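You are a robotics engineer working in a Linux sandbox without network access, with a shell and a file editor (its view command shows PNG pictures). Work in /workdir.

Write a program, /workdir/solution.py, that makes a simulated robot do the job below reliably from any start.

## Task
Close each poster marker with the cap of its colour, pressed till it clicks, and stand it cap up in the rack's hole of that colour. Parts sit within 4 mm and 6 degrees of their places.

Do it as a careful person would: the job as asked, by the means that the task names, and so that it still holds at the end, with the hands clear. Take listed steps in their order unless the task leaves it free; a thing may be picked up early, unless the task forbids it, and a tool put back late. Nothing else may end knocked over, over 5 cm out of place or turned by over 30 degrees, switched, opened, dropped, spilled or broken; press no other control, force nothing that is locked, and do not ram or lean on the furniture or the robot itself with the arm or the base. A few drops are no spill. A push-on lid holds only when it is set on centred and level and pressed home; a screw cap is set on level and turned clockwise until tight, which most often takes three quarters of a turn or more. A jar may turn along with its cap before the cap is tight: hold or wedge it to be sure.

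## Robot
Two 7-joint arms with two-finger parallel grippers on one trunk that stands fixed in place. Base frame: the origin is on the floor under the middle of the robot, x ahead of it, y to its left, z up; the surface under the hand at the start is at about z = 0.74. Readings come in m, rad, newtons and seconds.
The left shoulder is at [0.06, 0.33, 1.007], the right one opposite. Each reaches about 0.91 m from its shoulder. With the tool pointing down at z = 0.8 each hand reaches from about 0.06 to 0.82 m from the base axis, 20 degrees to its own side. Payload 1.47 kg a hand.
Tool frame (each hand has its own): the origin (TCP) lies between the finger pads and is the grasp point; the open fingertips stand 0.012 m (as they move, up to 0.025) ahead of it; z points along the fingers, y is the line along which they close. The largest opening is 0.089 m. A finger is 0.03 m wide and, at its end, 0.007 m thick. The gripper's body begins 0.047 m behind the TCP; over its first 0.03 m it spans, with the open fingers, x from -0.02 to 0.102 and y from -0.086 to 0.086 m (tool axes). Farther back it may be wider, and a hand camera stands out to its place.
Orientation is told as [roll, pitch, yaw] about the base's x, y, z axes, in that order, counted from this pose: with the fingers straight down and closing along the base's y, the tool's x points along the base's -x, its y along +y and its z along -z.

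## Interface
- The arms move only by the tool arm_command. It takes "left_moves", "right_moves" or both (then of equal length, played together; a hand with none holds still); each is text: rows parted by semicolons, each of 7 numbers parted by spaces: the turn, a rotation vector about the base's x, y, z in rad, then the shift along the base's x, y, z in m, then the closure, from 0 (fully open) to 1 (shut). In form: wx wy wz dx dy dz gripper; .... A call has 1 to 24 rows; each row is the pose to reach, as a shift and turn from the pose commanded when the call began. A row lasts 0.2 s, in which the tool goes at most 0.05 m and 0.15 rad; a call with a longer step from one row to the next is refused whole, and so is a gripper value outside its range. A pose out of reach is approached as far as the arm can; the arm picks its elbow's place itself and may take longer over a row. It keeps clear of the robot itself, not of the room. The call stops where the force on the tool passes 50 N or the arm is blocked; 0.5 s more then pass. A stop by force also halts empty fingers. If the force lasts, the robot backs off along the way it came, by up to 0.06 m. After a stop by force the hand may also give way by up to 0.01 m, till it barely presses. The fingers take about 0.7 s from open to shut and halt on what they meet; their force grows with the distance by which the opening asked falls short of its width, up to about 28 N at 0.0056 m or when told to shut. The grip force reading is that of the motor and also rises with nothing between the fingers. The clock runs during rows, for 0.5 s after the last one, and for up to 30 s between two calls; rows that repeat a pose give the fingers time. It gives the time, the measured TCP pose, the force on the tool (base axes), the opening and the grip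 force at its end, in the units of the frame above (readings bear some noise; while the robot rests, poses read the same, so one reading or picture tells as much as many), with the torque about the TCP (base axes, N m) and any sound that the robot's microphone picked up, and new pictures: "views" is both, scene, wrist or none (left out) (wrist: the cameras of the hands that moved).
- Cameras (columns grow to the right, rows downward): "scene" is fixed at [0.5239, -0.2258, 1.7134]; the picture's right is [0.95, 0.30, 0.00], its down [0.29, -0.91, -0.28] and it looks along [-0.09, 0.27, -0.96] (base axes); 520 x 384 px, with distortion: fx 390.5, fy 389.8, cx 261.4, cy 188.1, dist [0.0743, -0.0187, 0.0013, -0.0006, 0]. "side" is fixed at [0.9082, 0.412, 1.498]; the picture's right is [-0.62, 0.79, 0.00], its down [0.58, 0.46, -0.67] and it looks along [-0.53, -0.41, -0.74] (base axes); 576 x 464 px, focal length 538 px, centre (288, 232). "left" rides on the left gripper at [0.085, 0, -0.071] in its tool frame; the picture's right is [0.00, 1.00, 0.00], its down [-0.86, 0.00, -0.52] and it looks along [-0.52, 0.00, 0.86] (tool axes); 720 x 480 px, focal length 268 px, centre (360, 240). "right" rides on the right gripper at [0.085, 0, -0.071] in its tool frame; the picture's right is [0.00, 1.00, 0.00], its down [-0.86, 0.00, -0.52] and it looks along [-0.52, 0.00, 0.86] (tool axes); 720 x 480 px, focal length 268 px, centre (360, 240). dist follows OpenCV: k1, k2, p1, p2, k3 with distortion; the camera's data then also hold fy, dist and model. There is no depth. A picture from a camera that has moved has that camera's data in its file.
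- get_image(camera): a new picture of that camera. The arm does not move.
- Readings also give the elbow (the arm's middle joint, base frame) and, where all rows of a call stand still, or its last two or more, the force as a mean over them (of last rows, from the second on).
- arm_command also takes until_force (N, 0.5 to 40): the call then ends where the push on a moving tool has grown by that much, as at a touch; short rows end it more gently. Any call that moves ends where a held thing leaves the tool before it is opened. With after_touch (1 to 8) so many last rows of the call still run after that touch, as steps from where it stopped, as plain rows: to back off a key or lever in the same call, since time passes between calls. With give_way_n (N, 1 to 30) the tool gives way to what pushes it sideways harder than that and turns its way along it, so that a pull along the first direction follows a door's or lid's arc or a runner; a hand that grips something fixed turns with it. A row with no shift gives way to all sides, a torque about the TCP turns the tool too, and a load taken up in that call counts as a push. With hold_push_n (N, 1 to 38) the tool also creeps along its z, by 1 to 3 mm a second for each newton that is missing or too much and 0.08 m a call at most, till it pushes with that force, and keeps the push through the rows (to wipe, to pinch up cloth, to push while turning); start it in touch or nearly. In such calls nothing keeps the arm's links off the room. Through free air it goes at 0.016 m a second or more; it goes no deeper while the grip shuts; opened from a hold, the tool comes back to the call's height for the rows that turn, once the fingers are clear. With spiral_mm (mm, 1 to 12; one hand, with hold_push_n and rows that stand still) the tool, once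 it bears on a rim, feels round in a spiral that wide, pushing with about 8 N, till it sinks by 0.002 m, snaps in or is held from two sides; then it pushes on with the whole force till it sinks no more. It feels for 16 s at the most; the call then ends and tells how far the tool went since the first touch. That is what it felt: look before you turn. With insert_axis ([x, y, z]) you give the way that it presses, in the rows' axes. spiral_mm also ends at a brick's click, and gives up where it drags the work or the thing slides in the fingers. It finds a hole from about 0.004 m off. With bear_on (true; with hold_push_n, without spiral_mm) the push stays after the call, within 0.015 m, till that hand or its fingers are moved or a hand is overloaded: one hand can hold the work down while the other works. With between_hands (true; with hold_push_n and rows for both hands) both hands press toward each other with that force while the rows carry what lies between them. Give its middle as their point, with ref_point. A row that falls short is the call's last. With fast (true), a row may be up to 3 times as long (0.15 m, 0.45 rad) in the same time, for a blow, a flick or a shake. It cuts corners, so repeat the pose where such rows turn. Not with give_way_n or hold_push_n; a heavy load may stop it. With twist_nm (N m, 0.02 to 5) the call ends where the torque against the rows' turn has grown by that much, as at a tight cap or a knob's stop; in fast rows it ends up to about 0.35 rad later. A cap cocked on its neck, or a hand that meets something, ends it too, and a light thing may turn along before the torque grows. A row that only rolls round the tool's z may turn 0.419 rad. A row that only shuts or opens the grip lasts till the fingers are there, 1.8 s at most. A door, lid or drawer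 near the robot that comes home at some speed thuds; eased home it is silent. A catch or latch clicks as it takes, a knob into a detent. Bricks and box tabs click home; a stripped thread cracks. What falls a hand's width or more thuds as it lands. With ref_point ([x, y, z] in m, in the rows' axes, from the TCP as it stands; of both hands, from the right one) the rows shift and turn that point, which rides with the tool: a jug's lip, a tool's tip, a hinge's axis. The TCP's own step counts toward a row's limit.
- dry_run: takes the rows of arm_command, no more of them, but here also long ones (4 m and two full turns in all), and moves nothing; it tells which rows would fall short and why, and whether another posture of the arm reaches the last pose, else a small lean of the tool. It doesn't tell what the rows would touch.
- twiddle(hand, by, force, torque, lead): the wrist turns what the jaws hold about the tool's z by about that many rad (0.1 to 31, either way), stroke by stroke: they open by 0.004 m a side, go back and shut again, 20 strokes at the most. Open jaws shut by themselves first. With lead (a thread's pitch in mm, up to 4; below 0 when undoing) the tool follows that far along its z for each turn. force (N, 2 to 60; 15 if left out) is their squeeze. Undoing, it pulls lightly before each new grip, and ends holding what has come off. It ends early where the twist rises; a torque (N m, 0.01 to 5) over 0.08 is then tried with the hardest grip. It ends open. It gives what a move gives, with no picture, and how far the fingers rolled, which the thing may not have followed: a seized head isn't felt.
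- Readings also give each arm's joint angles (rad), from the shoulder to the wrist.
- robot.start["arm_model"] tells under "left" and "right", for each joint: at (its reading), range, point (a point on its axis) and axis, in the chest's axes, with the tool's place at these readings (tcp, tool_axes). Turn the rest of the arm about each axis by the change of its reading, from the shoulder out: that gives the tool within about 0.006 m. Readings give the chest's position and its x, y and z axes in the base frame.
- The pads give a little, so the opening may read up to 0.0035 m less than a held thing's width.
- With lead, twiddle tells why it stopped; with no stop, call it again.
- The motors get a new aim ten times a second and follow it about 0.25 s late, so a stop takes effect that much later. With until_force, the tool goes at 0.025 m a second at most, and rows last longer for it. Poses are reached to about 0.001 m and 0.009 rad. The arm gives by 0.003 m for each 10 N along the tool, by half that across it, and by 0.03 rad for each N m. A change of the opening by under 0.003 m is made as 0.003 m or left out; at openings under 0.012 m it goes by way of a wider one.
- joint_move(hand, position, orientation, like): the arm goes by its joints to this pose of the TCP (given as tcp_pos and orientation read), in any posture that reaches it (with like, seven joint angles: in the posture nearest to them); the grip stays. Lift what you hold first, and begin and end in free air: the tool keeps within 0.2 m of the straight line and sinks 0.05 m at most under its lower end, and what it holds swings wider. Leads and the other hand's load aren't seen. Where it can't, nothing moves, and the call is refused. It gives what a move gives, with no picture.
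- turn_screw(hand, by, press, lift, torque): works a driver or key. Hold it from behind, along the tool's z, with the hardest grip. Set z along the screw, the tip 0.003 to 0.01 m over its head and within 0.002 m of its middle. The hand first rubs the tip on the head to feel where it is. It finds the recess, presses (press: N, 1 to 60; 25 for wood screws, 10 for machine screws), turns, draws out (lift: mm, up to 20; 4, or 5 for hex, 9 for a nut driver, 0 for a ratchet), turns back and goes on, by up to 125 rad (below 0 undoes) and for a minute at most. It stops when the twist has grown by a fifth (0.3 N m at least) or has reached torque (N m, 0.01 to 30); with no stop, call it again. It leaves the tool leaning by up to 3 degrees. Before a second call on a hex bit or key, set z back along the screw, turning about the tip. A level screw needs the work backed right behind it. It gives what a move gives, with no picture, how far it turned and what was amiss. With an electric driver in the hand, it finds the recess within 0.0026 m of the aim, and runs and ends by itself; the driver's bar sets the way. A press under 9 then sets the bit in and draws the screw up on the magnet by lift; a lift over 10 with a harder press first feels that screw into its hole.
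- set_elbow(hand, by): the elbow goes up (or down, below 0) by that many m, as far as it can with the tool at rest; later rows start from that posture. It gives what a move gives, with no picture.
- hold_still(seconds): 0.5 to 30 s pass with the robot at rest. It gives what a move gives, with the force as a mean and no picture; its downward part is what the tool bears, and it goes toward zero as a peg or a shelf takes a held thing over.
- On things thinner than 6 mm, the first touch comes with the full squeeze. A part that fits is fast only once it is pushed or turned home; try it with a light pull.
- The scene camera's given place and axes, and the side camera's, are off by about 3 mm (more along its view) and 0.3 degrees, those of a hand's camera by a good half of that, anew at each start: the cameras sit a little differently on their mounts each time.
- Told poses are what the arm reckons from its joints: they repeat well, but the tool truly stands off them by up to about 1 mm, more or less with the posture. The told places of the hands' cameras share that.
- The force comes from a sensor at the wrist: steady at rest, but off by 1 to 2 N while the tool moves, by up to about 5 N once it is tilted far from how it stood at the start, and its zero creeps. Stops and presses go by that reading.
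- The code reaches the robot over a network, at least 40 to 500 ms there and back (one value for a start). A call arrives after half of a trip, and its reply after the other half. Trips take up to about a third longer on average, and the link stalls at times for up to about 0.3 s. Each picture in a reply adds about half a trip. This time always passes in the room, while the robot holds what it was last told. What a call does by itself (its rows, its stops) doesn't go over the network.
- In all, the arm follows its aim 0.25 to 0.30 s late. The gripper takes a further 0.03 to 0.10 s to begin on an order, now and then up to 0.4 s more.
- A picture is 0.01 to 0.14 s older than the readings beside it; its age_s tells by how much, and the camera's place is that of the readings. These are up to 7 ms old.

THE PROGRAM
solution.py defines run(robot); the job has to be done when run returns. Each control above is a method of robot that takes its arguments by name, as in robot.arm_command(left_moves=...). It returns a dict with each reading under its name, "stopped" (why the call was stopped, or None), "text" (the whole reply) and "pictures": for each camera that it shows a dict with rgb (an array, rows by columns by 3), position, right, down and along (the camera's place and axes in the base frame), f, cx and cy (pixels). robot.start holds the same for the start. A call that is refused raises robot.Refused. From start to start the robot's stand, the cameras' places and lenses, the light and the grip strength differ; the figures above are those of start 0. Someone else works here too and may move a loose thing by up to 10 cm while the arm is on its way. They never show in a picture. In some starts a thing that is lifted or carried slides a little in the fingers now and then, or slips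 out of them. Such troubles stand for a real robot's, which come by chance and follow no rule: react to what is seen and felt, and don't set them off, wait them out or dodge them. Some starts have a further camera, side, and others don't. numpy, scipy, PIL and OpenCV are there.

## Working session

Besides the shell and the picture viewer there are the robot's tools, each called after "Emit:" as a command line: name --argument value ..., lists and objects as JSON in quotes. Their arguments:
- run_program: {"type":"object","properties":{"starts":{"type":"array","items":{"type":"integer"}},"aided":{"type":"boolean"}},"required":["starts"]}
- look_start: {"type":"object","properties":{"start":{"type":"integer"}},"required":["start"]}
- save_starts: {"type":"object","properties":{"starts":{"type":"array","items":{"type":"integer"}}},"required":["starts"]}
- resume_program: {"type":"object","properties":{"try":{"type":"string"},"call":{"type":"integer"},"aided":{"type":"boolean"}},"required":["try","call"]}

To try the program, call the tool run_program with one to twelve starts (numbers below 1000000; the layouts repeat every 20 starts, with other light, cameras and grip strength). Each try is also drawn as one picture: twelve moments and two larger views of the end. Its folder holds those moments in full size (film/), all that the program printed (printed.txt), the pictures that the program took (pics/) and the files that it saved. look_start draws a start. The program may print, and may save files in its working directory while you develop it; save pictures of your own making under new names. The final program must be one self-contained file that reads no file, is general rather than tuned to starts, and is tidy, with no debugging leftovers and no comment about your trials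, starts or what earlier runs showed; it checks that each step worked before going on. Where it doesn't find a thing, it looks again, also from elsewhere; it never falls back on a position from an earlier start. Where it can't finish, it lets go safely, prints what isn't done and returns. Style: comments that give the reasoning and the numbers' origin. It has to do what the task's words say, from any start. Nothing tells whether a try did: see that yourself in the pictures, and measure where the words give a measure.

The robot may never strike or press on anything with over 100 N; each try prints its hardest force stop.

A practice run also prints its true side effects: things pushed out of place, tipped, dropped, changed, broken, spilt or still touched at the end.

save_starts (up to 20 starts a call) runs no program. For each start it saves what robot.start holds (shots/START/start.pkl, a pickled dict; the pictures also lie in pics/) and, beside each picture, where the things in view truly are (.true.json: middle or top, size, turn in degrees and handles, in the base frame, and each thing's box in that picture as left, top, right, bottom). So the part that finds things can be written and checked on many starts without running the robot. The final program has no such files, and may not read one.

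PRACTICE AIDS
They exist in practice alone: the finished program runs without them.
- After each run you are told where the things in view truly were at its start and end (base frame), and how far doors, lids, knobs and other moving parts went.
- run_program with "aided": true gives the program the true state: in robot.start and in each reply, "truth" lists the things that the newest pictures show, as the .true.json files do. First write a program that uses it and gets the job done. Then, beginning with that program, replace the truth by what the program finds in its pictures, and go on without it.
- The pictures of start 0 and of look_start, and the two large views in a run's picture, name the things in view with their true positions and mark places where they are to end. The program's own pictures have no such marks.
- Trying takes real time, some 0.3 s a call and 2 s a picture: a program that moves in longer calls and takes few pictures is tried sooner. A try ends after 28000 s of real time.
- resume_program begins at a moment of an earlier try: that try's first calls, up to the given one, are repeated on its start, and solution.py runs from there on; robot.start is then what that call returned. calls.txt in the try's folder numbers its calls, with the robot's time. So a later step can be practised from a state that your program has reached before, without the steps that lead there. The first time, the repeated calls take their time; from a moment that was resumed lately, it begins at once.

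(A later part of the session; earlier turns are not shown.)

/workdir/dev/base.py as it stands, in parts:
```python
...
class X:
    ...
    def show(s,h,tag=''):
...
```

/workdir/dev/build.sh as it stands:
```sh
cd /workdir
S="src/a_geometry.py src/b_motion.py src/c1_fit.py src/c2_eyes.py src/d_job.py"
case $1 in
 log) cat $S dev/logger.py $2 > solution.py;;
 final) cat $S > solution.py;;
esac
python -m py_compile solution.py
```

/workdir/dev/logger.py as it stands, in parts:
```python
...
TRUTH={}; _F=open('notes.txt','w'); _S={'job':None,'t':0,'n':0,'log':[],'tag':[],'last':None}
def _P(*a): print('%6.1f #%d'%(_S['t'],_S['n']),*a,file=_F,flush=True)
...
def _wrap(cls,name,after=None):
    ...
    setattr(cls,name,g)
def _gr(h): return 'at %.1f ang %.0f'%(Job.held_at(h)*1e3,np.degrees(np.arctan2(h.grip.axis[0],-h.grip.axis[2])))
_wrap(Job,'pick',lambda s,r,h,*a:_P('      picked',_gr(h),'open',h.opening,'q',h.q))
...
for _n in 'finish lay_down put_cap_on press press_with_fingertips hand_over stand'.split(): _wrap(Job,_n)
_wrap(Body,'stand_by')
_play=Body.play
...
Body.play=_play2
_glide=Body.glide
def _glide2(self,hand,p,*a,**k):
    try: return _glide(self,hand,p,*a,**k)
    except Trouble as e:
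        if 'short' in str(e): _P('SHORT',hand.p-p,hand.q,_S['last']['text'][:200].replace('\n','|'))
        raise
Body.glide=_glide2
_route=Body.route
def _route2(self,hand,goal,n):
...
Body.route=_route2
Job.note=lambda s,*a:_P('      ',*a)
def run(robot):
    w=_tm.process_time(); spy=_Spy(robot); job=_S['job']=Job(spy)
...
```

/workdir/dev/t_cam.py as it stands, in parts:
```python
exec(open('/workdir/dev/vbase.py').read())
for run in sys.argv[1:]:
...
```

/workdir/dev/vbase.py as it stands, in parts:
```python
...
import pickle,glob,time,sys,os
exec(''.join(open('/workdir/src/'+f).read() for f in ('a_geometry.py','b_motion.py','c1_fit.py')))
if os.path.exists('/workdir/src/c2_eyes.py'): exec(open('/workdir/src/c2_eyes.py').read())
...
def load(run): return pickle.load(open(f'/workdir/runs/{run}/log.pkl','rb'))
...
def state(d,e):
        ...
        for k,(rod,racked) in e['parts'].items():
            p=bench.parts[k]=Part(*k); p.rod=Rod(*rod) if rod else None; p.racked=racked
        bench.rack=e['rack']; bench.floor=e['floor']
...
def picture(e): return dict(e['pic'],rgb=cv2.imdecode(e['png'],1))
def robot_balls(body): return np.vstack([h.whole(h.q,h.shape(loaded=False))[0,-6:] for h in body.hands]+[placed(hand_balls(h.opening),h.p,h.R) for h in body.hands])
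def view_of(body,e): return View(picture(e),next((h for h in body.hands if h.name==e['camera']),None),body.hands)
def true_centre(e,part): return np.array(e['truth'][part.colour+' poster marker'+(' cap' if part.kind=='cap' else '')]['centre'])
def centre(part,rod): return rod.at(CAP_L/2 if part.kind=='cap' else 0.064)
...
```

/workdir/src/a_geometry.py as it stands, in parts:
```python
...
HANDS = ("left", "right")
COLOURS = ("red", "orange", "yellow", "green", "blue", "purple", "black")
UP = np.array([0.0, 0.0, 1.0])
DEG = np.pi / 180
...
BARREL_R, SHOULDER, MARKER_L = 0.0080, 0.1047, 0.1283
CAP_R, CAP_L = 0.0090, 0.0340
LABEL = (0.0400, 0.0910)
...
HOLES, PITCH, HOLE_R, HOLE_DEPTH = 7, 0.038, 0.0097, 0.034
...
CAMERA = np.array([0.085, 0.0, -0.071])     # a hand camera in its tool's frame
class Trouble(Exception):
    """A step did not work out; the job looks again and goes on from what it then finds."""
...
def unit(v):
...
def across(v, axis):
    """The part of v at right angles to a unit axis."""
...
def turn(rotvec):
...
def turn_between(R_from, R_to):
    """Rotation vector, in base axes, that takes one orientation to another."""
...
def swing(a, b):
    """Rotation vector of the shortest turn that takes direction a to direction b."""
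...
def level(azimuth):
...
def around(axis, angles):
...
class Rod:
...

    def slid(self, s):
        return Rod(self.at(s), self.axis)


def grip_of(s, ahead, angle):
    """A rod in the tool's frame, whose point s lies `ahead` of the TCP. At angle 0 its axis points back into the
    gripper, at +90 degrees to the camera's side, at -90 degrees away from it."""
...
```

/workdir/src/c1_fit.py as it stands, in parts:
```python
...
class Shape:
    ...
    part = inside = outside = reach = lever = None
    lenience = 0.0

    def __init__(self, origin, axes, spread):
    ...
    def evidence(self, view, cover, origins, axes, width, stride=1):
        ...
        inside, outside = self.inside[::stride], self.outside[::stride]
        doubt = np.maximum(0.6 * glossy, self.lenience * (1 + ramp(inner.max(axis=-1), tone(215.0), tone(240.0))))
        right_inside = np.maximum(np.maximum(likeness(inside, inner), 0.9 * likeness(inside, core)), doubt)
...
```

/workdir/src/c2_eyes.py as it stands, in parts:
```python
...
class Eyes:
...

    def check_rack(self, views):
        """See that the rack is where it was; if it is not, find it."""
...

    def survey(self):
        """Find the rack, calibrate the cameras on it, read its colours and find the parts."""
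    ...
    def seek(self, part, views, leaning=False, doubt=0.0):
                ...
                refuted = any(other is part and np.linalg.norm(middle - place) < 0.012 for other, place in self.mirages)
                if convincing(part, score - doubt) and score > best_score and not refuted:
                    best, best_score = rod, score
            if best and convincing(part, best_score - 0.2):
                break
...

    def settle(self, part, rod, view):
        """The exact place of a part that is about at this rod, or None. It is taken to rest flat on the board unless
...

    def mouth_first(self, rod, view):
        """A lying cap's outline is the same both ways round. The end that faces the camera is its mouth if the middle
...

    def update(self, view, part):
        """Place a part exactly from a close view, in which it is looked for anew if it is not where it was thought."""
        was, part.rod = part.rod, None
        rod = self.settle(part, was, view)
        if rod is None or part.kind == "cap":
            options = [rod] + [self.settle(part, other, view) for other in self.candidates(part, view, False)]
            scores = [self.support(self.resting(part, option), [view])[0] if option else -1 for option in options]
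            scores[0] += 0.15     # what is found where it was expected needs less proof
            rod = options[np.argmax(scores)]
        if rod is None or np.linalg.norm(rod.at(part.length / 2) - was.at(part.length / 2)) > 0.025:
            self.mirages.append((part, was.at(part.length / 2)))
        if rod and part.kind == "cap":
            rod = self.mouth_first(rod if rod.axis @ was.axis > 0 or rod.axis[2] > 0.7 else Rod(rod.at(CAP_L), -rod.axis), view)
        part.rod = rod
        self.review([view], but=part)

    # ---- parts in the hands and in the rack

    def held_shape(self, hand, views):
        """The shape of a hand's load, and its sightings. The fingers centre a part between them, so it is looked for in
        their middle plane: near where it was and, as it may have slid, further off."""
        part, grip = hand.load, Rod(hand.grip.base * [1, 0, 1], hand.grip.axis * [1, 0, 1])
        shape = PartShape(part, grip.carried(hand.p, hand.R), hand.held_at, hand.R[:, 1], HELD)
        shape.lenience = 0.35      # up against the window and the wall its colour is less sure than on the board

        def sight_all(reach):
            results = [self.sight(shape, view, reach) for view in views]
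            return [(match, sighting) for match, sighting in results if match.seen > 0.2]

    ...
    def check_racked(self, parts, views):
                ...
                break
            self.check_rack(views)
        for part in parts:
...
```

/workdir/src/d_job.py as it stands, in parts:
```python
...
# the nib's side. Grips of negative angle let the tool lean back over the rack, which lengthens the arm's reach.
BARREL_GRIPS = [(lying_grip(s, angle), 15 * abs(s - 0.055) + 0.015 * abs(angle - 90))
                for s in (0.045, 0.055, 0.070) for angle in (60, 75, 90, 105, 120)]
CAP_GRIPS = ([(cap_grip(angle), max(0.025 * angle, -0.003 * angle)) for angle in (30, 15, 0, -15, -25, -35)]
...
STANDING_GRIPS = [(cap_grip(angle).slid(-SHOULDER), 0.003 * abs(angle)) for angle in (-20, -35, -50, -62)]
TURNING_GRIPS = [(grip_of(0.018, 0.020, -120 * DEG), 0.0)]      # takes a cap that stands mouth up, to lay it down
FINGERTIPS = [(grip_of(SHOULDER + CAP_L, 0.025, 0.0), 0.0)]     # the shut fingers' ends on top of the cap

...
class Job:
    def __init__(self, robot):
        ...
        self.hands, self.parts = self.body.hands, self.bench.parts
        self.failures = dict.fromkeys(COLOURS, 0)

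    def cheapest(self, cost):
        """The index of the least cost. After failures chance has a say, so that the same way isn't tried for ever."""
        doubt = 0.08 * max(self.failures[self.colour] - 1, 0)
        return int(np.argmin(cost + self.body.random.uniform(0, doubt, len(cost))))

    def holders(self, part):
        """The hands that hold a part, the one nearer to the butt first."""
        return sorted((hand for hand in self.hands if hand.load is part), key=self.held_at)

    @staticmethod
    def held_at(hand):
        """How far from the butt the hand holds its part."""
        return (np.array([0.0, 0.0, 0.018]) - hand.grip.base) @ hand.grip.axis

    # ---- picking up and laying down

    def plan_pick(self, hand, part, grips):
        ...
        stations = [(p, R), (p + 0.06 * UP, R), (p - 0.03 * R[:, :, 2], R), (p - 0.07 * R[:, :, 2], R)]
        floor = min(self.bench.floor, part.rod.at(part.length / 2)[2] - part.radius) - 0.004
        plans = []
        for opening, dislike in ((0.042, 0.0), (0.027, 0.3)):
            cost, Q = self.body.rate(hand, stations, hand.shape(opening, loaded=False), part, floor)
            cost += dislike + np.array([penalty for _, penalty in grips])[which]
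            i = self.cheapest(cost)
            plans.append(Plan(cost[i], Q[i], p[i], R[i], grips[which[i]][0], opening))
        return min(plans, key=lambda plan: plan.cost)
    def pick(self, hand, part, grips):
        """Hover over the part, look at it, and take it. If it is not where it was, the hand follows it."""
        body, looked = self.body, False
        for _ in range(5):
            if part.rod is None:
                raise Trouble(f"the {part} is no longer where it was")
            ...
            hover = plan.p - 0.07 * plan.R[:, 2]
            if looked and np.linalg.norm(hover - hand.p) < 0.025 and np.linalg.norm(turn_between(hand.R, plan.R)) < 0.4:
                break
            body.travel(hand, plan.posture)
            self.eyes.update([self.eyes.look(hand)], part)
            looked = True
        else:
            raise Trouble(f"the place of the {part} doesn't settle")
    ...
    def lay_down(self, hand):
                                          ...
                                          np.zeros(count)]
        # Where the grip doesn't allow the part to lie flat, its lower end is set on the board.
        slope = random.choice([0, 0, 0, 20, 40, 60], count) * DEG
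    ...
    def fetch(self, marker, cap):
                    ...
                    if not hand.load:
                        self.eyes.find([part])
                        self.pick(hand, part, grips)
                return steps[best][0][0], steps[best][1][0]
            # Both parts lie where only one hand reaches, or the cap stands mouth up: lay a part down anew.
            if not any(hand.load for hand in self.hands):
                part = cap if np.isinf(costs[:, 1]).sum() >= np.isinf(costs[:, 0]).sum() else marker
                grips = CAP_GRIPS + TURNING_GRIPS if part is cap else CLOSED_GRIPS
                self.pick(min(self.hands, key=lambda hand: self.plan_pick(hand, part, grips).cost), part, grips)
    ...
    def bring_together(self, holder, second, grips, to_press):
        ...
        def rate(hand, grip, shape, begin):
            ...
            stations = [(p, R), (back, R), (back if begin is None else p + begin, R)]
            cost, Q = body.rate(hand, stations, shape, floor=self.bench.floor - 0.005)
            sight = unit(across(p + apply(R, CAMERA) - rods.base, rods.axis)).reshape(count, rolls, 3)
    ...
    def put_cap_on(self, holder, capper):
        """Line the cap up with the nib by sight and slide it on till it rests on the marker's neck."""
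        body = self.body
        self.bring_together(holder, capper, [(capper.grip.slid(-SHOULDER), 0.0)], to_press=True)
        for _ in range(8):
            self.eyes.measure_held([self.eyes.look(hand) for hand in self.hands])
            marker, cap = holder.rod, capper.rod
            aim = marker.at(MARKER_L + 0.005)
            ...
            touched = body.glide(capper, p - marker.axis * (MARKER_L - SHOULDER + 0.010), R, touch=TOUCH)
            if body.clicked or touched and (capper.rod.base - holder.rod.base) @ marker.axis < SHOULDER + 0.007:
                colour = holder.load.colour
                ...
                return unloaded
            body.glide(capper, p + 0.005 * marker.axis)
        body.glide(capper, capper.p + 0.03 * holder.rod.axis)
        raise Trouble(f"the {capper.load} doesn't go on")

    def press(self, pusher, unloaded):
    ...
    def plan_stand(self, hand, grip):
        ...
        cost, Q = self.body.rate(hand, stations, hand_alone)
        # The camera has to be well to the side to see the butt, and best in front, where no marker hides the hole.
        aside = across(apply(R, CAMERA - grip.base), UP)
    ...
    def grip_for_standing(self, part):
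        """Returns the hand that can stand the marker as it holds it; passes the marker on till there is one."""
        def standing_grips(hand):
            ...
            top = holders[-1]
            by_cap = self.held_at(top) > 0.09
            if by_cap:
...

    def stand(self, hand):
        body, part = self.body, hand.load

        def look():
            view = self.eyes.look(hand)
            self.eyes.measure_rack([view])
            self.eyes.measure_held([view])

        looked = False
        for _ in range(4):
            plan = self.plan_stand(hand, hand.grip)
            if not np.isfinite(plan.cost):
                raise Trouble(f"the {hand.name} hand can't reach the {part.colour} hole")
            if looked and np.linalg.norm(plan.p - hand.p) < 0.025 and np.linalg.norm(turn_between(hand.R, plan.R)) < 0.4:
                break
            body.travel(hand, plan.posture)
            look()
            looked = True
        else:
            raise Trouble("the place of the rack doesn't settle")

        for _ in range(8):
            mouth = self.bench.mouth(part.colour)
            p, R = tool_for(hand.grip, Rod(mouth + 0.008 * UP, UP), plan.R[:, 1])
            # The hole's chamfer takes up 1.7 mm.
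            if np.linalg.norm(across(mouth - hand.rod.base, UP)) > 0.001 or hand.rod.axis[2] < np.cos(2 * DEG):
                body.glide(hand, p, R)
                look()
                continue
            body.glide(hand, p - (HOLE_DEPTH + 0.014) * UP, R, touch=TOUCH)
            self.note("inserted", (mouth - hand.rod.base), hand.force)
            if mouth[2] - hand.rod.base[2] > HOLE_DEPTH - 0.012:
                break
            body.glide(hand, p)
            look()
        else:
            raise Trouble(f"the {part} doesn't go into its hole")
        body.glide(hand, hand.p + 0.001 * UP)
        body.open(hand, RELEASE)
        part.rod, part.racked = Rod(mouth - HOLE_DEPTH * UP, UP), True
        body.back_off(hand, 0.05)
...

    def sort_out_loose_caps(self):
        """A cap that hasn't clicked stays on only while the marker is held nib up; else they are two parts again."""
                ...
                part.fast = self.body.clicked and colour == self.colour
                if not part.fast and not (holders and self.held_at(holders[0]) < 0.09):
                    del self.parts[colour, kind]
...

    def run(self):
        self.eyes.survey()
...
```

```bash
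cd /workdir && cat > dev/ed.py <<'E'
def sub(f,a,b,n=1):
    f='/workdir/'+f; s=open(f).read(); assert s.count(a)>=1,(f,a); assert n==0 or s.count(a)==n,(f,a,s.count(a)); open(f,'w').write(s.replace(a,b))
def between(f,a,b,new):
    f='/workdir/'+f; s=open(f).read(); assert s.count(a)==1,(f,a,s.count(a)); i=s.index(a); j=len(s) if b is None else s.index(b,i+1); open(f,'w').write(s[:i]+new+s[j:])
A,B,F,C,D=('src/'+x for x in('a_geometry.py','b_motion.py','c1_fit.py','c2_eyes.py','d_job.py'))
E
python - <<'E'
exec(open('/workdir/dev/ed.py').read())
sub(A,'''    def slid(self, s):
        return Rod(self.at(s), self.axis)
''','''    def slid(self, s):
        return Rod(self.at(s), self.axis)

    def reversed(self, length):
        return Rod(self.at(length), -self.axis)
''')
between(C,'    def mouth_first(','    # ---- parts in the hands','''    def update(self, view, part):
        """Place a part exactly from a close view, in which it is also looked for anew: it may have been moved."""
        was, part.rod = part.rod, None
        options = [self.settle(part, rod, view) for rod in (was, *self.candidates(part, view, False))]
        scores = [self.support(self.resting(part, rod), [view])[0] if rod else -1 for rod in options]
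        scores[0] += 0.15     # what is found where it was expected needs less proof
        rod = options[np.argmax(scores)]
        if rod is None or np.linalg.norm(rod.at(part.length / 2) - was.at(part.length / 2)) > 0.025:
            self.mirages.append((part, was.at(part.length / 2)))
        # A cap's outline is the same both ways round, so a lying one keeps the direction that it was known by.
        if rod and part.kind == "cap" and rod.axis[2] < 0.9 and rod.axis @ was.axis < 0:
            rod = rod.reversed(CAP_L)
        part.rod = rod
        self.review([view], but=part)

    def find_mouth(self, view, cap):
        """Set a lying cap's direction by the end that faces the camera: that is its mouth if the middle of the face is
        darker than its ring, as a closed end is evenly lit."""
        rod = cap.rod
        toward = np.sign((view.position - rod.at(CAP_L / 2)) @ rod.axis)
        face = rod.at(CAP_L / 2 * (1 + toward))
        if abs(rod.axis[2]) < 0.7 and abs(unit(view.position - face) @ rod.axis) > 0.3:
            spots = face + np.array([0.002, 0.004, 0.0076])[:, None, None] * around(rod.axis, np.arange(12) * 30 * DEG)
            light = tone(view.sample(view.project((spots - view.position) @ view.axes))).mean(axis=-1)
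            if (np.median(light[2]) - np.percentile(light[:2], 15) > 0.1) != (toward < 0):
                cap.rod = rod.reversed(CAP_L)

''')
between(C,'    def check_rack(','    def survey','''    def rack_in_place(self, views):
        """Whether the rack is where it was, for all that these views show. If it is not, it is looked for."""
        score, seen = self.support(RackShape(*self.bench.rack), views)
        if seen > SEEN_WELL and score < 0.25 or self.out_of_step(views, *self.bench.rack):
            self.find_rack(views)
            return False
        return True

''')
sub(C,'self.check_rack(views)','self.rack_in_place(views)')

sub(D,'''BARREL_GRIPS = [(lying_grip(s, angle), 15 * abs(s - 0.055) + 0.015 * abs(angle - 90))
''','''BARREL_GRIPS = [(lying_grip(s, angle), 15 * abs(s - 0.055) + (abs(angle - 90) / 25) ** 3)
''')
sub(D,'''TURNING_GRIPS = [(grip_of(0.018, 0.020, -120 * DEG), 0.0)]      # takes a cap that stands mouth up, to lay it down
''','')
between(D,'        self.failures = dict','    # ---- picking up','''        self.failures = dict.fromkeys(COLOURS, 0)
        self.colour = COLOURS[0]     # the one being worked on

    def cheapest(self, cost):
        """The index of the least cost. After failures chance has a say, so that the same way isn't tried for ever."""
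        doubt = 0.08 * max(self.failures[self.colour] - 1, 0)
        return int(np.argmin(cost + self.body.random.uniform(0, doubt, len(cost))))

    def holders(self, part):
        """The hands that hold a part, the one nearer to the butt first."""
        return sorted((hand for hand in self.hands if hand.load is part), key=lambda hand: hand.held_at)

    def look_with_both(self):
        self.eyes.measure_held([self.eyes.look(hand) for hand in self.hands])

''')
sub(D,'self.eyes.measure_held([self.eyes.look(hand) for hand in self.hands])\n            marker','self.look_with_both()\n            marker')
sub(D,'        self.eyes.measure_held([self.eyes.look(hand) for hand in self.hands])\n        axis','        self.look_with_both()\n        axis')
sub(D,'        self.eyes.measure_held([self.eyes.look(hand) for hand in self.hands])\n        p, R','        self.look_with_both()\n        p, R')
sub(D,'floor = min(self.bench.floor, part.rod.at(part.length / 2)[2] - part.radius) - 0.004','sink = 0.004 + max(self.bench.floor + part.radius - part.rod.at(part.length / 2)[2], 0)')
sub(D,'part, floor)','part, sink)')
sub(D,'''        body, looked = self.body, False
        for _ in range(5):
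''','''        body = self.body
        for looks in range(6):
''')
sub(D,'''            if looked and np.linalg.norm(hover''','''            if looks and np.linalg.norm(hover''')
sub(D,'''            self.eyes.update([self.eyes.look(hand)], part)
            looked = True
''','''            view = self.eyes.look(hand)
            self.eyes.update(view, part)
            if part.rod and part.kind == "cap" and looks < 3:     # if neither end looks open, touch will tell later
                self.eyes.find_mouth(view, part)
''')
sub(D,'self.eyes.update([self.eyes.look(hand)], part)','self.eyes.update(self.eyes.look(hand), part)',2)
between(D,'        # Where the grip doesn\'t allow','        i = self.cheapest(cost)\n        if not np.isfinite(cost[i]):','''        # Where the grip doesn't allow the part to lie flat, its lower end is set on the board, and it tips over.
        slope = random.choice([0, 0, 0, 0, -20, 20, -40, 40, -55, 55], count) * DEG
        heading = random.uniform(0, 2 * np.pi, count)
        axis = level(heading) * np.cos(slope)[:, None] + UP * np.sin(slope)[:, None]
        rods = Rod(spots + UP * (part.radius + 0.006 + np.abs(axis[:, 2:]) * part.length / 2) - axis * part.length / 2, axis)
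        p, R = tool_for(hand.grip, rods, level(heading + random.choice([-0.5, 0.5], count) * np.pi))
        stations = [(p, R), (p - 0.06 * R[:, :, 2], R), (p + 0.06 * UP, R)]
        cost, Q = body.rate(hand, stations, hand.shape(PASSING), sink=0.002)
        around_it = self.bench.gap(placed(rod_balls(part.kind, hand.grip), p, R))
        cost += 3 * np.abs(slope) + 30 * np.maximum(0.03 - around_it, 0) + 3 * np.abs(spots[:, 1] - self.bench.middle[1])
''')
sub(D,'''            # Both parts lie where only one hand reaches, or the cap stands mouth up: lay a part down anew.
''','''            # Both parts lie where only one hand reaches: lay one of them down anew.
''')
sub(D,'CAP_GRIPS + TURNING_GRIPS if','CAP_GRIPS if')
sub(D,'floor=self.bench.floor - 0.005)','sink=0.005)')
between(D,'        for _ in range(8):\n            self.look_with_both()','            if body.clicked or touched','''        on_the_nib = 0
        for _ in range(8):
            self.look_with_both()
            marker, cap = holder.rod, capper.rod
            aim = marker.at(MARKER_L + 0.005)
            p, R = tool_for(capper.grip, Rod(aim, marker.axis), capper.R[:, 1])
            tilt = np.linalg.norm(swing(cap.axis, marker.axis))
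            if tilt > 20 * DEG or np.linalg.norm(across(aim - cap.base, marker.axis)) > 0.02:
                raise Trouble(f"the {holder.load} or its cap has shifted in the fingers")
            body.glide(capper, p, R)
            # After a small correction about a millimetre of error is left, which the neck's cone takes up.
            if tilt > 5 * DEG or np.linalg.norm(aim - cap.base) > 0.004:
                continue
            unloaded = capper.force
            touched = body.glide(capper, p - marker.axis * (MARKER_L - SHOULDER + 0.010), R, touch=TOUCH)
            mouth_at = (capper.rod.base - holder.rod.base) @ marker.axis
''')
sub(D,'touched and (capper.rod.base - holder.rod.base) @ marker.axis < SHOULDER + 0.007','touched and mouth_at < SHOULDER + 0.007')
sub(D,'''            body.glide(capper, p + 0.005 * marker.axis)
        body.glide(capper, capper.p + 0.03 * holder.rod.axis)
        raise Trouble(f"the {capper.load} doesn't go on")
''','''            body.glide(capper, p)
            on_the_nib += mouth_at > MARKER_L - 0.008
            if on_the_nib == 2:     # no bore takes the nib: the cap is held the wrong way round
                capper.grip = capper.grip.reversed(CAP_L)
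                break
        body.glide(capper, capper.p + 0.03 * holder.rod.axis)
        self.lay_down(capper)
        raise Trouble(f"the {holder.load.colour} cap doesn't go on")
''')
between(D,'        # The camera has to be well to the side','        i = self.cheapest(cost)\n        return Plan','''        # The camera has to have the butt in its picture and be well to the side, best in front, where no marker hides
        # the hole. The picture ends 73 degrees from the way to the fingers.
        sight = grip.base - CAMERA
        if np.arctan2(sight[0], sight[2]) > 8 * DEG or np.linalg.norm(across(sight, grip.axis)) < 0.07:
            cost += np.inf
        cost += 0.3 * (1 - unit(across(apply(R, sight), UP)) @ self.bench.rack[1][:, 0])
''')
sub(D,'The picture ends 73 degrees from the way to the fingers.',"Its picture ends 11 degrees behind the fingers' direction.")
sub(D,'''as it holds it; passes the marker on till there is one."""''','''as it holds it; passes the marker on till there is one. Returns
        None if the marker turns out to have dropped into its hole."""''')
sub(D,'''                self.eyes.find([part])
                hand = min(''','''                self.eyes.find([part])
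                if part.racked:
                    return None
                hand = min(''')
sub(D,'self.held_at(top)','top.held_at'); sub(D,'self.held_at(holders[0])','holders[0].held_at')
between(D,'    def stand(self, hand):','    def sort_out_loose_caps','''    def stand(self, hand):
        body, part = self.body, hand.load

        def look():
            view = self.eyes.look(hand)
            if not self.eyes.rack_in_place([view]):
                raise Trouble("the rack is no longer where it was")
            self.eyes.measure_held([view], with_rack=True)

        for looks in range(4):
            plan = self.plan_stand(hand, hand.grip)
            if not np.isfinite(plan.cost):
                raise Trouble(f"the {hand.name} hand can't reach the {part.colour} hole")
            if looks and np.linalg.norm(plan.p - hand.p) < 0.025 and np.linalg.norm(turn_between(hand.R, plan.R)) < 0.4:
                break
            body.travel(hand, plan.posture)
            look()
        else:
            raise Trouble(f"the place of the {part.colour} hole doesn't settle")

        # The hole leaves 1.7 mm of play. Where the butt meets the rim all the same, it is tried round about.
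        nudges = iter(np.vstack([np.zeros((2, 3)), 0.0025 * level(np.array([0, 180, 90, 270] * 3) * DEG)]))
        for _ in range(12):
            mouth = self.bench.mouth(part.colour)
            p, R = tool_for(hand.grip, Rod(mouth + 0.008 * UP, UP), plan.R[:, 1])
            miss, tilt = np.linalg.norm(mouth + 0.008 * UP - hand.rod.base), np.linalg.norm(swing(hand.rod.axis, UP))
            if miss < 0.004 and tilt < 3 * DEG:
                p += next(nudges)
                body.glide(hand, p, R)
                body.glide(hand, p - (HOLE_DEPTH + 0.014) * UP, R, touch=TOUCH)
                if mouth[2] - hand.rod.base[2] > HOLE_DEPTH - 0.012:
                    break
            body.glide(hand, p, R)
            look()
        else:
            raise Trouble(f"the {part} doesn't go into its hole")
        body.glide(hand, hand.p + 0.001 * UP)
        body.open(hand, RELEASE)
        part.rod, part.racked = self.bench.seat(part.colour), True
        body.back_off(hand, 0.05)
        self.eyes.check_racked([part], [self.eyes.look(hand)])
        if not part.racked:
            raise Trouble(f"the {part} isn't standing in its hole")

    # ---- the whole

    def put_down(self, hand):
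        if hand.load and hand.load is hand.other.load:
            self.let_go(self.holders(hand.load)[-1])
        if hand.load:
            self.lay_down(hand)

    def finish(self, colour):
        """Take one colour from whatever state it is in to the end."""
        self.colour = colour
        # Every third failure, what is held is laid down and taken anew, unless a loose cap would fall off it.
        afresh = self.failures[colour] % 3 == 2
        for hand in self.hands:
            if hand.load and (hand.load.colour != colour or afresh and (hand.load.fast or hand.load.kind != "closed")):
                self.put_down(hand)
        if (colour, "closed") not in self.parts:
            holder, capper = self.fetch(self.parts[colour, "marker"], self.parts[colour, "cap"])
            self.body.clicked = False
            self.press(capper, self.put_cap_on(holder, capper))
            self.look_with_both()
        part = self.parts[colour, "closed"]
        if not part.fast:
            self.press_with_fingertips(self.holders(part)[0])
        if hand := self.grip_for_standing(part):
            self.stand(hand)

''')
sub(D,'afresh = self.failures[colour] % 3 == 2','afresh = self.failures[colour] in (3, 6, 9)')
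between(D,'    def run(self):',None,'''    def attempt(self, step, *arguments):
        """Tells whether a step went through."""
        try:
            step(*arguments)
            return True
        except (Trouble, self.body.robot.Refused) as trouble:
            print(f"Setback: {trouble}.")
            self.sort_out_loose_caps()
            return False

    def check_all(self):
        """A last look at the whole rack, from in front."""
        views = self.eyes.look_at(self.hands[0], self.bench.rack[0] + 0.04 * UP, 0, 25, 0.3)
        self.eyes.rack_in_place(views)
        self.eyes.check_racked([part for part in self.parts.values() if part.racked], views)

    def work(self):
        for _ in range(3):
            while colour := self.next_colour():
                self.failures[colour] += not self.attempt(self.finish, colour)
            if self.attempt(self.check_all) and not self.next_colour():
                break

    def set_down_below(self, hand):
        """The last resort: lower the load till it touches something, and let go of it there."""
        self.body.glide(hand, hand.p - (self.bench.height(placed(hand.shape(), hand.p, hand.R)) + 0.01) * UP, touch=TOUCH)
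        self.let_go(hand)

    def run(self):
        if any(self.attempt(self.eyes.survey) for _ in range(4)):
            self.work()
        for hand in self.hands:
            for step in (self.put_down, self.put_down, self.set_down_below):
                if hand.load:
                    self.attempt(step, hand)
        for hand in self.hands:
            self.attempt(self.body.stand_by, hand, True)
        print(f"Not done: {', '.join(self.to_do())}." if self.to_do() else "All markers are closed and stand in the rack.")


def run(robot):
    Job(robot).run()
''')
L='dev/logger.py'
sub(L,'Job.held_at(h)','h.held_at')
sub(L,"Job.note=lambda s,*a:_P('      ',*a)\n","""_sight=Eyes.sight; _SC=[]
def _sight2(self,shape,view,reach):
    r=_sight(self,shape,view,reach); _SC.append('%s%s %.2f/%.2f'%(view.camera[0],shape.part.kind[:2] if shape.part else 'RK',r[0].score,r[0].seen)); return r
Eyes.sight=_sight2
def _err(part,rod):
    t=TRUTH.get(part.colour+' poster marker'+(' cap' if part.kind=='cap' else ''))
    return '' if not t or rod is None else 'err %s'%np.round(1e3*(rod.at(CAP_L/2 if part.kind=='cap' else 0.064)-t['centre']),1)
def _ew(name,after):
    f=getattr(Eyes,name)
    def g(self,*a,**k):
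        _SC.clear(); _S['tag'].append(name); before={h:h.grip for h in self.body.hands}; rods={p:p.rod for p in self.bench.parts.values()}; rk=self.bench.rack; r=None
        try:
            r=f(self,*a,**k); return r
        finally:
            _S['tag'].pop(); _P('        <%s>'%name,after(self,before,rk,r,*a),' '.join(_SC))
            if name in('update','find'):
                for p,o in rods.items():
                    if p.rod is not o and (o is None or p.rod is None or np.linalg.norm(p.rod.base-o.base)>.006): _P('          PLACE',p,o and (o.base,o.axis),'->',p.rod and (p.rod.base,p.rod.axis),_err(p,p.rod))
    setattr(Eyes,name,g)
def _mh(s,before,rk,r,*a):
    return ' | '.join('%s d%s %.1f° %s'%(h.name[0],np.round(1e3*(h.grip.base-before[h].base),1),np.degrees(np.linalg.norm(swing(h.grip.axis,before[h].axis))),_err(h.load,h.rod)) for h in s.body.hands if h.load and h.grip is not before[h])+(' rack %s'%np.round(1e3*(s.bench.rack[0]-rk[0]),1) if np.abs(s.bench.rack[0]-rk[0]).max()>1e-5 else '')
_ew('measure_held',_mh); _ew('update',lambda s,b,rk,r,v,p:'%s %s'%(p,_err(p,p.rod)))
_ew('check_racked',lambda s,b,rk,r,ps,v:[p.racked for p in ps])
_find=Eyes.find; _ew('find',lambda s,b,rk,r,ps:''); _find2=Eyes.find
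Eyes.find=lambda s,ps:(_find2 if any(p.rod is None and p in s.loose_parts() for p in ps) else _find)(s,ps)
_ew('find_rack',lambda s,b,rk,r,v:s.bench.rack and s.bench.rack[0])
_ew('survey',lambda s,b,rk,r:'\\n'.join(['rack %s %s %s'%(s.bench.rack and s.bench.rack[0]*1e3,TRUTH.get('marker rack',{}).get('centre'),s.bench.order),str({k:np.round(np.r_[v[:3]*1e3,v[3:]/DEG],1) for k,v in s.mounts.items()}),' '.join('%s %s'%(p,_err(p,p.rod) if p.rod else 'NONE') for p in s.bench.parts.values()),'']))
""")
sub(L,"_glide=Body.glide\ndef _glide2(self,hand,p,*a,**k):\n    try: return _glide(self,hand,p,*a,**k)\n","""_glide=Body.glide
def _glide2(self,hand,p,*a,**k):
    try:
        f0=hand.force; r=_glide(self,hand,p,*a,**k)
        if k.get('touch') and _S['tag'] and _S['tag'][-1] in('stand','put_cap_on'):
            _P('        TOUCH',r,'left %.1f'%(1e3*np.linalg.norm(hand.p-p)),'F',np.round(hand.force-f0,1))
        return r
""")
sub(L,"_wrap(Body,'stand_by')","_wrap(Body,'stand_by'); _wrap(Job,'check_all')")
E
sh dev/build.sh log && python - <<'E'
exec(open('/workdir/dev/ed.py').read())
sub('dev/vbase.py',"View(picture(e),next((h for h in body.hands if h.name==e['camera']),None),body.hands)","View(e['camera'],picture(e),body.hands)")
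sub('dev/vbase.py',"p.racked=racked","p.racked=racked; p.fast=k[1]=='closed'")
E
cat > dev/t_up.py <<'E'
exec(open('/workdir/dev/vbase.py').read())
rng=np.random.default_rng(0)
for run in sys.argv[1:]:
    d=load(run); H=[]; ER=[]
    for i,e in enumerate(d['log']):
        if e['camera'] not in HANDS or not e['tag'].endswith('pick'): continue
        body,bench=state(d,e); eyes=Eyes(body,bench); v=eyes.view(e['camera'],picture(e)); hand=v.hand
        part=min((p for p in bench.parts.values() if p.rod and p.colour==e['colour']),key=lambda p:np.linalg.norm(p.rod.base-hand.p))
        r0=part.rod; olds={p:p.rod for p in bench.parts.values()}
        part.rod=Rod(r0.base+np.r_[rng.normal(0,float(os.environ.get('OFF',.003)),2),0],turn(UP*rng.normal(0,3*DEG))@r0.axis); t0=time.time()
        eyes.update(v,part)
        if part.rod is None: print(run,i,part,'LOST'); continue
        err=np.linalg.norm(centre(part,part.rod)-true_centre(e,part))*1e3; ang=np.degrees(np.linalg.norm(swing(part.rod.axis,r0.axis))); ER.append((err,ang,time.time()-t0))
        if err>3 or ang>4: print(run,i,part,err,ang)
        for p,o in olds.items():
            if p is not part and p.rod is not o: print(run,i,'changed',p,o and o.base,p.rod and p.rod.base)
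        if part.kind=='cap':
            rod=part.rod; toward=np.sign((v.position-rod.at(CAP_L/2))@rod.axis); face=rod.at(CAP_L/2*(1+toward))
            spots=face+np.array([0.002,0.004,0.0076])[:,None,None]*around(rod.axis,np.arange(12)*30*DEG)
            light=tone(v.sample(v.project((spots-v.position)@v.axes))).mean(axis=-1)
            H.append('%s%s %.2f'%(part.colour[:3],'!' if toward<0 else '',np.median(light[2])-np.percentile(light[:2],15)))
    print(run,np.max(ER,axis=0),np.mean(ER,axis=0),*H)
E
python dev/t_up.py 010_start0 012_start{2,3,4,5}; OFF=0.04 python dev/t_up.py 012_start{2,3}
```

```text
Traceback (most recent call last):
  File "/workdir/dev/t_up.py", line 11, in <module>
    eyes.update(v,part)
    ~~~~~~~~~~~^^^^^^^^
  File "<string>", line 266, in update
  File "<string>", line 189, in candidates
  File "numpy/random/_generator.pyx", line 1098, in numpy.random._generator.Generator.uniform
  File "numpy/random/_common.pyx", line 635, in numpy.random._common.cont
  File "numpy/random/_common.pyx", line 433, in numpy.random._common.check_constraint
ValueError: high - low < 0
Traceback (most recent call last):
  File "/workdir/dev/t_up.py", line 11, in <module>
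    eyes.update(v,part)
    ~~~~~~~~~~~^^^^^^^^
  File "<string>", line 266, in update
  File "<string>", line 189, in candidates
  File "numpy/random/_generator.pyx", line 1098, in numpy.random._generator.Generator.uniform
  File "numpy/random/_common.pyx", line 635, in numpy.random._common.cont
  File "numpy/random/_common.pyx", line 433, in numpy.random._common.check_constraint
ValueError: high - low < 0
```

```bash
cd /workdir && python - <<'E'
exec(open('/workdir/dev/ed.py').read())
between(C,"            # A marker's seed is on","            heights = ","""            s = np.zeros(len(slope))     # where the seed is on the part, counted from its middle
            if part.kind != "cap":       # on the coloured piece at the butt, or on that at the other end
                s = random.uniform(LABEL[1] - part.length, LABEL[0], len(slope)) % part.length - part.length / 2
""")
E
python dev/t_up.py 010_start0 012_start{2,3,4,5}; OFF=0.04 python dev/t_up.py 012_start{2,3}
```

```text
010_start0 31 blue cap 4.926225196681345 1.1522888296165645
010_start0 [4.93 1.44 0.61] [1.99 0.65 0.51] gre -0.09 yel -0.07 yel -0.11 blu 0.07 pur -0.02 ora -0.07 bla -0.06 red -0.03
012_start2 4 black cap 3.8665612757059957 1.2833408165546094
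012_start2 5 black marker 3.034706719840813 0.7787229309005826
012_start2 13 purple cap 3.7497728992844044 0.42305306947899085
012_start2 36 green cap 3.3725250176892616 0.20286209073594058
012_start2 47 yellow cap 4.610409303475723 1.22799044166282
012_start2 62 orange cap 3.075798241424778 0.6656608377368772
012_start2 [4.61 1.79 0.63] [2.92 0.68 0.51] bla -0.22 pur -0.04 blu -0.21 gre -0.01 yel 0.07 ora -0.07 red 0.03
012_start3 5 blue marker 3.0331229145178424 0.44821482652306754
012_start3 38 black marker 3.603926184776217 178.6980580665252
012_start3 41 yellow marker 3.6378879554811836 0.8911965878525483
012_start3 42 yellow cap 3.6868041624452017 0.8735891053495625
012_start3 [  3.69 178.7    0.63] [ 2.5  11.92  0.5 ] blu -0.13 pur -0.04 gre -0.21 bla -0.15 yel -0.02 ora -0.07 red -0.22 bla! 0.38
012_start4 35 red marker 3.760323073473215 0.18594158397684485
012_start4 53 purple marker 4.5427677738635746 0.6008838680266464
012_start4 54 purple cap 4.315363614017236 1.3606529384551604
012_start4 63 black cap 3.159698780966985 1.0058017264360466
012_start4 [4.54 2.49 0.63] [2.69 0.89 0.51] yel -0.11 ora -0.15 gre -0.04 red -0.15 blu! 0.44 pur -0.05 bla -0.11
012_start5 5 blue marker 3.0721666944271737 0.20068230316205188
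012_start5 14 purple cap 3.713091399522213 0.8157973883048599
012_start5 40 changed black cap None [ 0.44 -0.21  0.76]
012_start5 49 orange cap 3.0044247712026975 1.1600838465820076
012_start5 70 black cap 3.7935171468880795 0.7656359110619988
012_start5 [3.79 1.31 0.67] [2.3  0.71 0.51] blu -0.13 pur -0.02 gre -0.14 bla -0.09 yel 0.04 ora -0.03 red 0.05 bla 0.23 bla 0.11
012_start2 13 purple cap 5.705076805161212 1.003097455454847
012_start2 36 green cap 3.788233645080068 11.424199556610185
012_start2 47 yellow cap 9.13804149491581 1.4409374656401817
012_start2 62 orange cap 3.798808644704372 0.36057141865216547
012_start2 73 red cap 11.255687874343316 54.827120860636484
012_start2 [11.26 54.83  0.63] [3.73 5.39 0.51] bla -0.29 pur -0.03 blu -0.30 gre 0.03 yel -0.01 ora -0.04 red! 0.18
012_start3 4 blue cap 1.3977198887705202 45.977230473428264
012_start3 5 blue marker 3.9416957994425386 0.1373088126744962
012_start3 16 purple cap 3.0657667203994072 37.64698171666131
012_start3 38 black marker 3.603926184776217 178.6980580665252
012_start3 51 orange cap 3.845972972492568 37.739920422489
012_start3 60 red cap 3.062008705025482 0.5265211452258554
012_start3 [  3.94 178.7    0.61] [ 2.54 19.22  0.5 ] blu! 0.44 pur! 0.46 gre -0.28 bla -0.10 yel -0.13 ora! 0.26 red -0.26 bla! 0.38
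```

```bash
cd /workdir && cat > dev/t_amb.py <<'E'
exec(open('/workdir/dev/vbase.py').read())
for run in sys.argv[1:]:
    d=load(run); out=[]
    for i,e in enumerate(d['log']):
        if e['camera'] not in HANDS or not e['tag'].endswith('pick'): continue
        body,bench=state(d,e); eyes=Eyes(body,bench); v=eyes.view(e['camera'],picture(e)); hand=v.hand
        part=min((p for p in bench.parts.values() if p.rod and p.colour==e['colour']),key=lambda p:np.linalg.norm(p.rod.base-hand.p))
        r0=part.rod
        if part.kind!='cap':
            if part.colour!='black': continue
            rods=[r0,Rod(r0.at(sum(LABEL)),-r0.axis)]
        else:
            c=r0.at(.017); az=unit(across(c-v.position,UP)); ray=unit(c-v.position)
            def at(z): return c+ray*(z-c[2])/ray[2]
            rods=[Rod(at(.766)-.017*UP,UP),Rod(at(.758)-.017*az,az)]
        s=[]
        for r in rods:
            sh=eyes.resting(part,r); m,sg=eyes.sight(sh,v,sh.spread); sh.origin,sh.axes=m.origin,m.axes; s.append('%2.0f/%2.0f'%(m.score*100,100*eyes.support(sh,[v])[0]))
        out.append('%s%s %s'%(part.colour[:3],'M' if part.kind!='cap' else 'U' if r0.axis[2]>.5 else 'L',' '.join(s)))
    print(run[-1],' | '.join(out))
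E
python dev/t_amb.py 010_start0 012_start{2,3,4,5}; python - <<'E'
import pickle,cv2,numpy as np
T=[]
for r,i in (('012_start3',38),('012_start5',70),('012_start5',40)):
    e=pickle.load(open(f'/workdir/runs/{r}/log.pkl','rb'))['log'][i]; T.append(cv2.imdecode(e['png'],1)[80:360,240:480])
im=np.hstack(T); im=(255*(im/255.)**0.7).astype(np.uint8)
cv2.imwrite('/tmp/m.png',cv2.resize(im,None,fx=2,fy=2,interpolation=cv2.INTER_CUBIC)[...,::-1])
E
```

```text
0 greU 86/86 84/89 | yelU 88/86 92/94 | yelU 88/87 92/94 | bluU 85/85 82/88 | purU 85/84 84/93 | oraU 86/85 93/93 | blaM 56/52 53/52 | blaU 76/77 74/76 | redU 87/85 76/88
2 blaU 80/77 75/86 | blaM 71/67 55/54 | purU 87/86 79/82 | bluU 85/86 80/83 | greU 87/86 82/85 | yelU 87/85 94/94 | oraU 86/85 78/84 | redU 88/85 94/94
3 bluU 87/86 77/81 | purU 87/84 80/81 | greU 86/84 84/91 | blaU 68/68 60/64 | blaM 38/32 39/40 | yelU 87/86 81/85 | oraU 84/84 81/82 | redU 84/79 73/71 | blaM 71/67 52/52 | blaL 57/58 76/80
4 yelU 86/80 72/71 | oraU 84/78 70/70 | greU 87/85 72/76 | redU 85/81 75/73 | bluL 66/66 87/87 | purU 86/86 83/85 | blaM 57/52 51/48 | blaU 69/67 55/57
5 bluU 86/86 91/93 | purU 86/85 94/94 | greU 84/80 72/76 | blaU 60/65 50/54 | blaM 44/40 44/46 | yelU 85/83 77/83 | oraU 87/86 81/85 | redU 85/83 74/74 | blaM 72/70 56/56 | blaU 57/59 58/63 | blaU 63/64 49/56
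```

View /tmp/m.png

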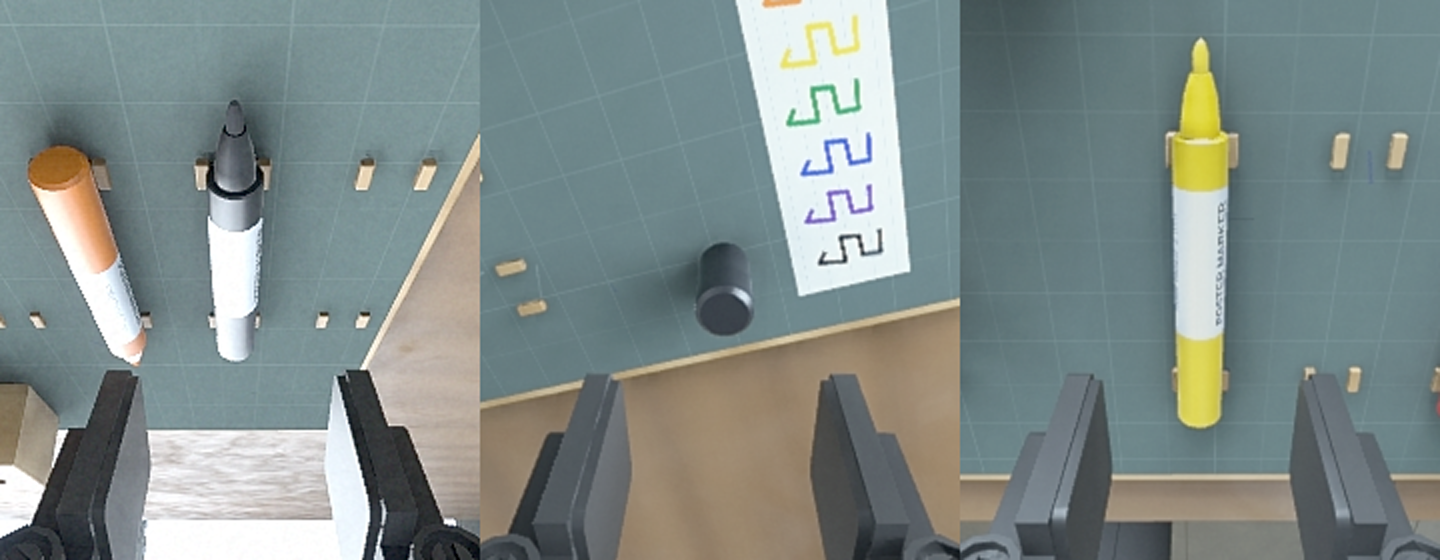

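```bash
cd /workdir && python - <<'E'
exec(open('/workdir/dev/ed.py').read())
sub(F,'''    lenience = 0.0
''','''    # What an edge counts for if the colour inside it is wrong, or is whitish as under glare. These are raised only
    # where the place is known roughly, since they also let other things pass for the shape.
    lenience = sheen = 0.0
''')
sub(F,'''doubt = np.maximum(0.6 * glossy, self.lenience * (1 + ramp(inner.max(axis=-1), tone(215.0), tone(240.0))))''',
'''doubt = np.maximum(np.maximum(0.6 * glossy, self.lenience), self.sheen * likeness(STUFFS.index("label"), inner))''')
sub(C,'''shape.lenience = 0.35      # up''','''shape.lenience, shape.sheen = 0.35, 0.7      # up''')
sub(C,'''        shape.lenience = 0.35
''','''        shape.lenience, shape.sheen = 0.35, 0.7
''')
between(C,'    def settle(','    def find_mouth','''    def settle(self, part, rod, view, spread=None):
        """The score and the exact rod of a part that is about at this rod; (0, None) if it is not there."""
        shape = self.resting(part, rod)
        shape.sheen, shape.spread = 0.6, shape.spread if spread is None else spread
        match, sighting = self.sight(shape, view, shape.spread)
        if not convincing(part, match.score - 0.05) or match.seen < SEEN_WELL:
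            return 0, None
        shape.origin, shape.axes = match.origin, match.axes
        adjust([sighting])
        return match.score, shape.rod

    def update(self, view, part):
        """Place a part exactly from a close view, in which it is also looked for anew: it may have been moved."""
        was, part.rod = part.rod, None

        def moved(rod):
            return np.linalg.norm(rod.at(part.length / 2) - was.at(part.length / 2)) > 0.025

        def merit(option):
            # From one side a standing cap can match a lying one's outline better than its own, by up to 0.1.
            score, rod = option
            return rod and score + 0.12 * (rod.axis[2] > 0.9) + 0.1 * (
                not moved(rod) and (part.kind == "cap" or rod.axis @ was.axis > 0)) or 0

        score, rod = max((self.settle(part, rod, view) for rod in (was, *self.candidates(part, view, False))), key=merit)
        free_score, free_rod = self.settle(part, rod or was, view, LEANING)     # on the table, or against something
        if free_score > score + 0.2 and convincing(part, free_score - 0.2):
            rod = free_rod
        if rod is None or moved(rod):
            self.mirages.append((part, was.at(part.length / 2)))
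        # A cap's outline is the same both ways round, so a lying one keeps the direction that it was known by.
        if rod and part.kind == "cap" and rod.axis[2] < 0.9 and rod.axis @ was.axis < 0:
            rod = rod.reversed(CAP_L)
        part.rod = rod
        self.review([view], but=part)

''')
sub(C,'''                if convincing(part, score - doubt) and score > best_score and not refuted:
                    best, best_score = rod, score
''','''                if convincing(part, score - doubt) and not refuted and score + 0.1 * rod.axis[2] ** 8 > best_score:
                    best, best_score = rod, score + 0.1 * rod.axis[2] ** 8
''')
sub(C,'''                if convincing(part, score - doubt) and not refuted and score + 0.1 * rod.axis[2] ** 8 > best_score:
                    best, best_score = rod, score + 0.1 * rod.axis[2] ** 8
''','''                merit = score + (0.12 / len(views) if rod.axis[2] > 0.9 else 0)
                if convincing(part, score - doubt) and not refuted and merit > best_score:
                    best, best_score = rod, merit
''')
sub(C,'np.percentile(light[:2], 15) > 0.1)','np.percentile(light[:2], 15) > 0.2)')
sub('dev/t_amb.py','sh=eyes.resting(part,r);','sh=eyes.resting(part,r); sh.sheen=.6;')
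E
python dev/t_amb.py 010_start0 012_start{2,3,4,5} | tr '|' '\n' | grep bla | tr '\n' '|'; echo; OFF=0.04 python dev/t_up.py 012_start{2,3,5}
```

```text
 blaM 68/64 56/56 | blaU 76/77 74/76 |2 blaU 80/80 75/86 | blaM 74/70 58/58 | blaU 72/70 64/68 | blaM 56/52 48/50 | blaM 75/72 57/56 | blaL 57/60 76/80| blaM 67/64 56/54 | blaU 69/69 66/68| blaU 62/64 50/54 | blaM 59/56 52/54 | blaM 76/74 59/59 | blaU 59/62 57/64 | blaU 63/65 50/58|
012_start2 4 black cap 5.775289175597222 1.158588122066867
012_start2 5 black marker 3.4468944660890357 0.5754262579003399
012_start2 13 purple cap 3.19846497803013 1.4404077191900484
012_start2 14 purple marker 3.0615310070359496 0.552294041023465
012_start2 36 green cap 3.5497642621298513 1.5670548286035817
012_start2 47 yellow cap 3.2339548800748914 1.0581421866007543
012_start2 73 red cap 3.9984705033871624 0.7820606143023449
012_start2 [5.78 1.57 0.53] [3.1  0.82 0.41] bla -0.20 pur -0.06 blu -0.21 gre 0.02 yel 0.01 ora -0.08 red 0.05
012_start3 5 blue marker 3.36527535367393 0.6849161947452337
012_start3 16 purple cap 3.2469617289453936 1.1892295025601916
012_start3 27 green marker 3.3164300280889885 0.5681692690761291
012_start3 38 black marker 3.733946410785891 0.23709130712672735
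012_start3 42 yellow cap 3.3457415497898704 1.2832342904112726
012_start3 50 orange marker 4.572485727656208 0.11893884125488625
012_start3 60 red cap 3.23831584497345 0.7025835995884805
012_start3 69 black cap 9.398401021065487 90.26602430817549
012_start3 [ 9.4  90.27  0.53] [3.2  6.22 0.41] blu -0.13 pur -0.02 gre -0.20 bla -0.13 yel -0.06 ora -0.14 red -0.25 bla 0.06
012_start5 40 changed black cap None [ 0.44 -0.24  0.76]
012_start5 70 black cap 3.306254122569748 0.5018305415861282
012_start5 [3.31 1.1  0.55] [1.98 0.56 0.39] blu -0.11 pur -0.04 gre -0.16 bla -0.07 yel 0.01 ora 0.08 red 0.05 bla 0.23 bla 0.11
```

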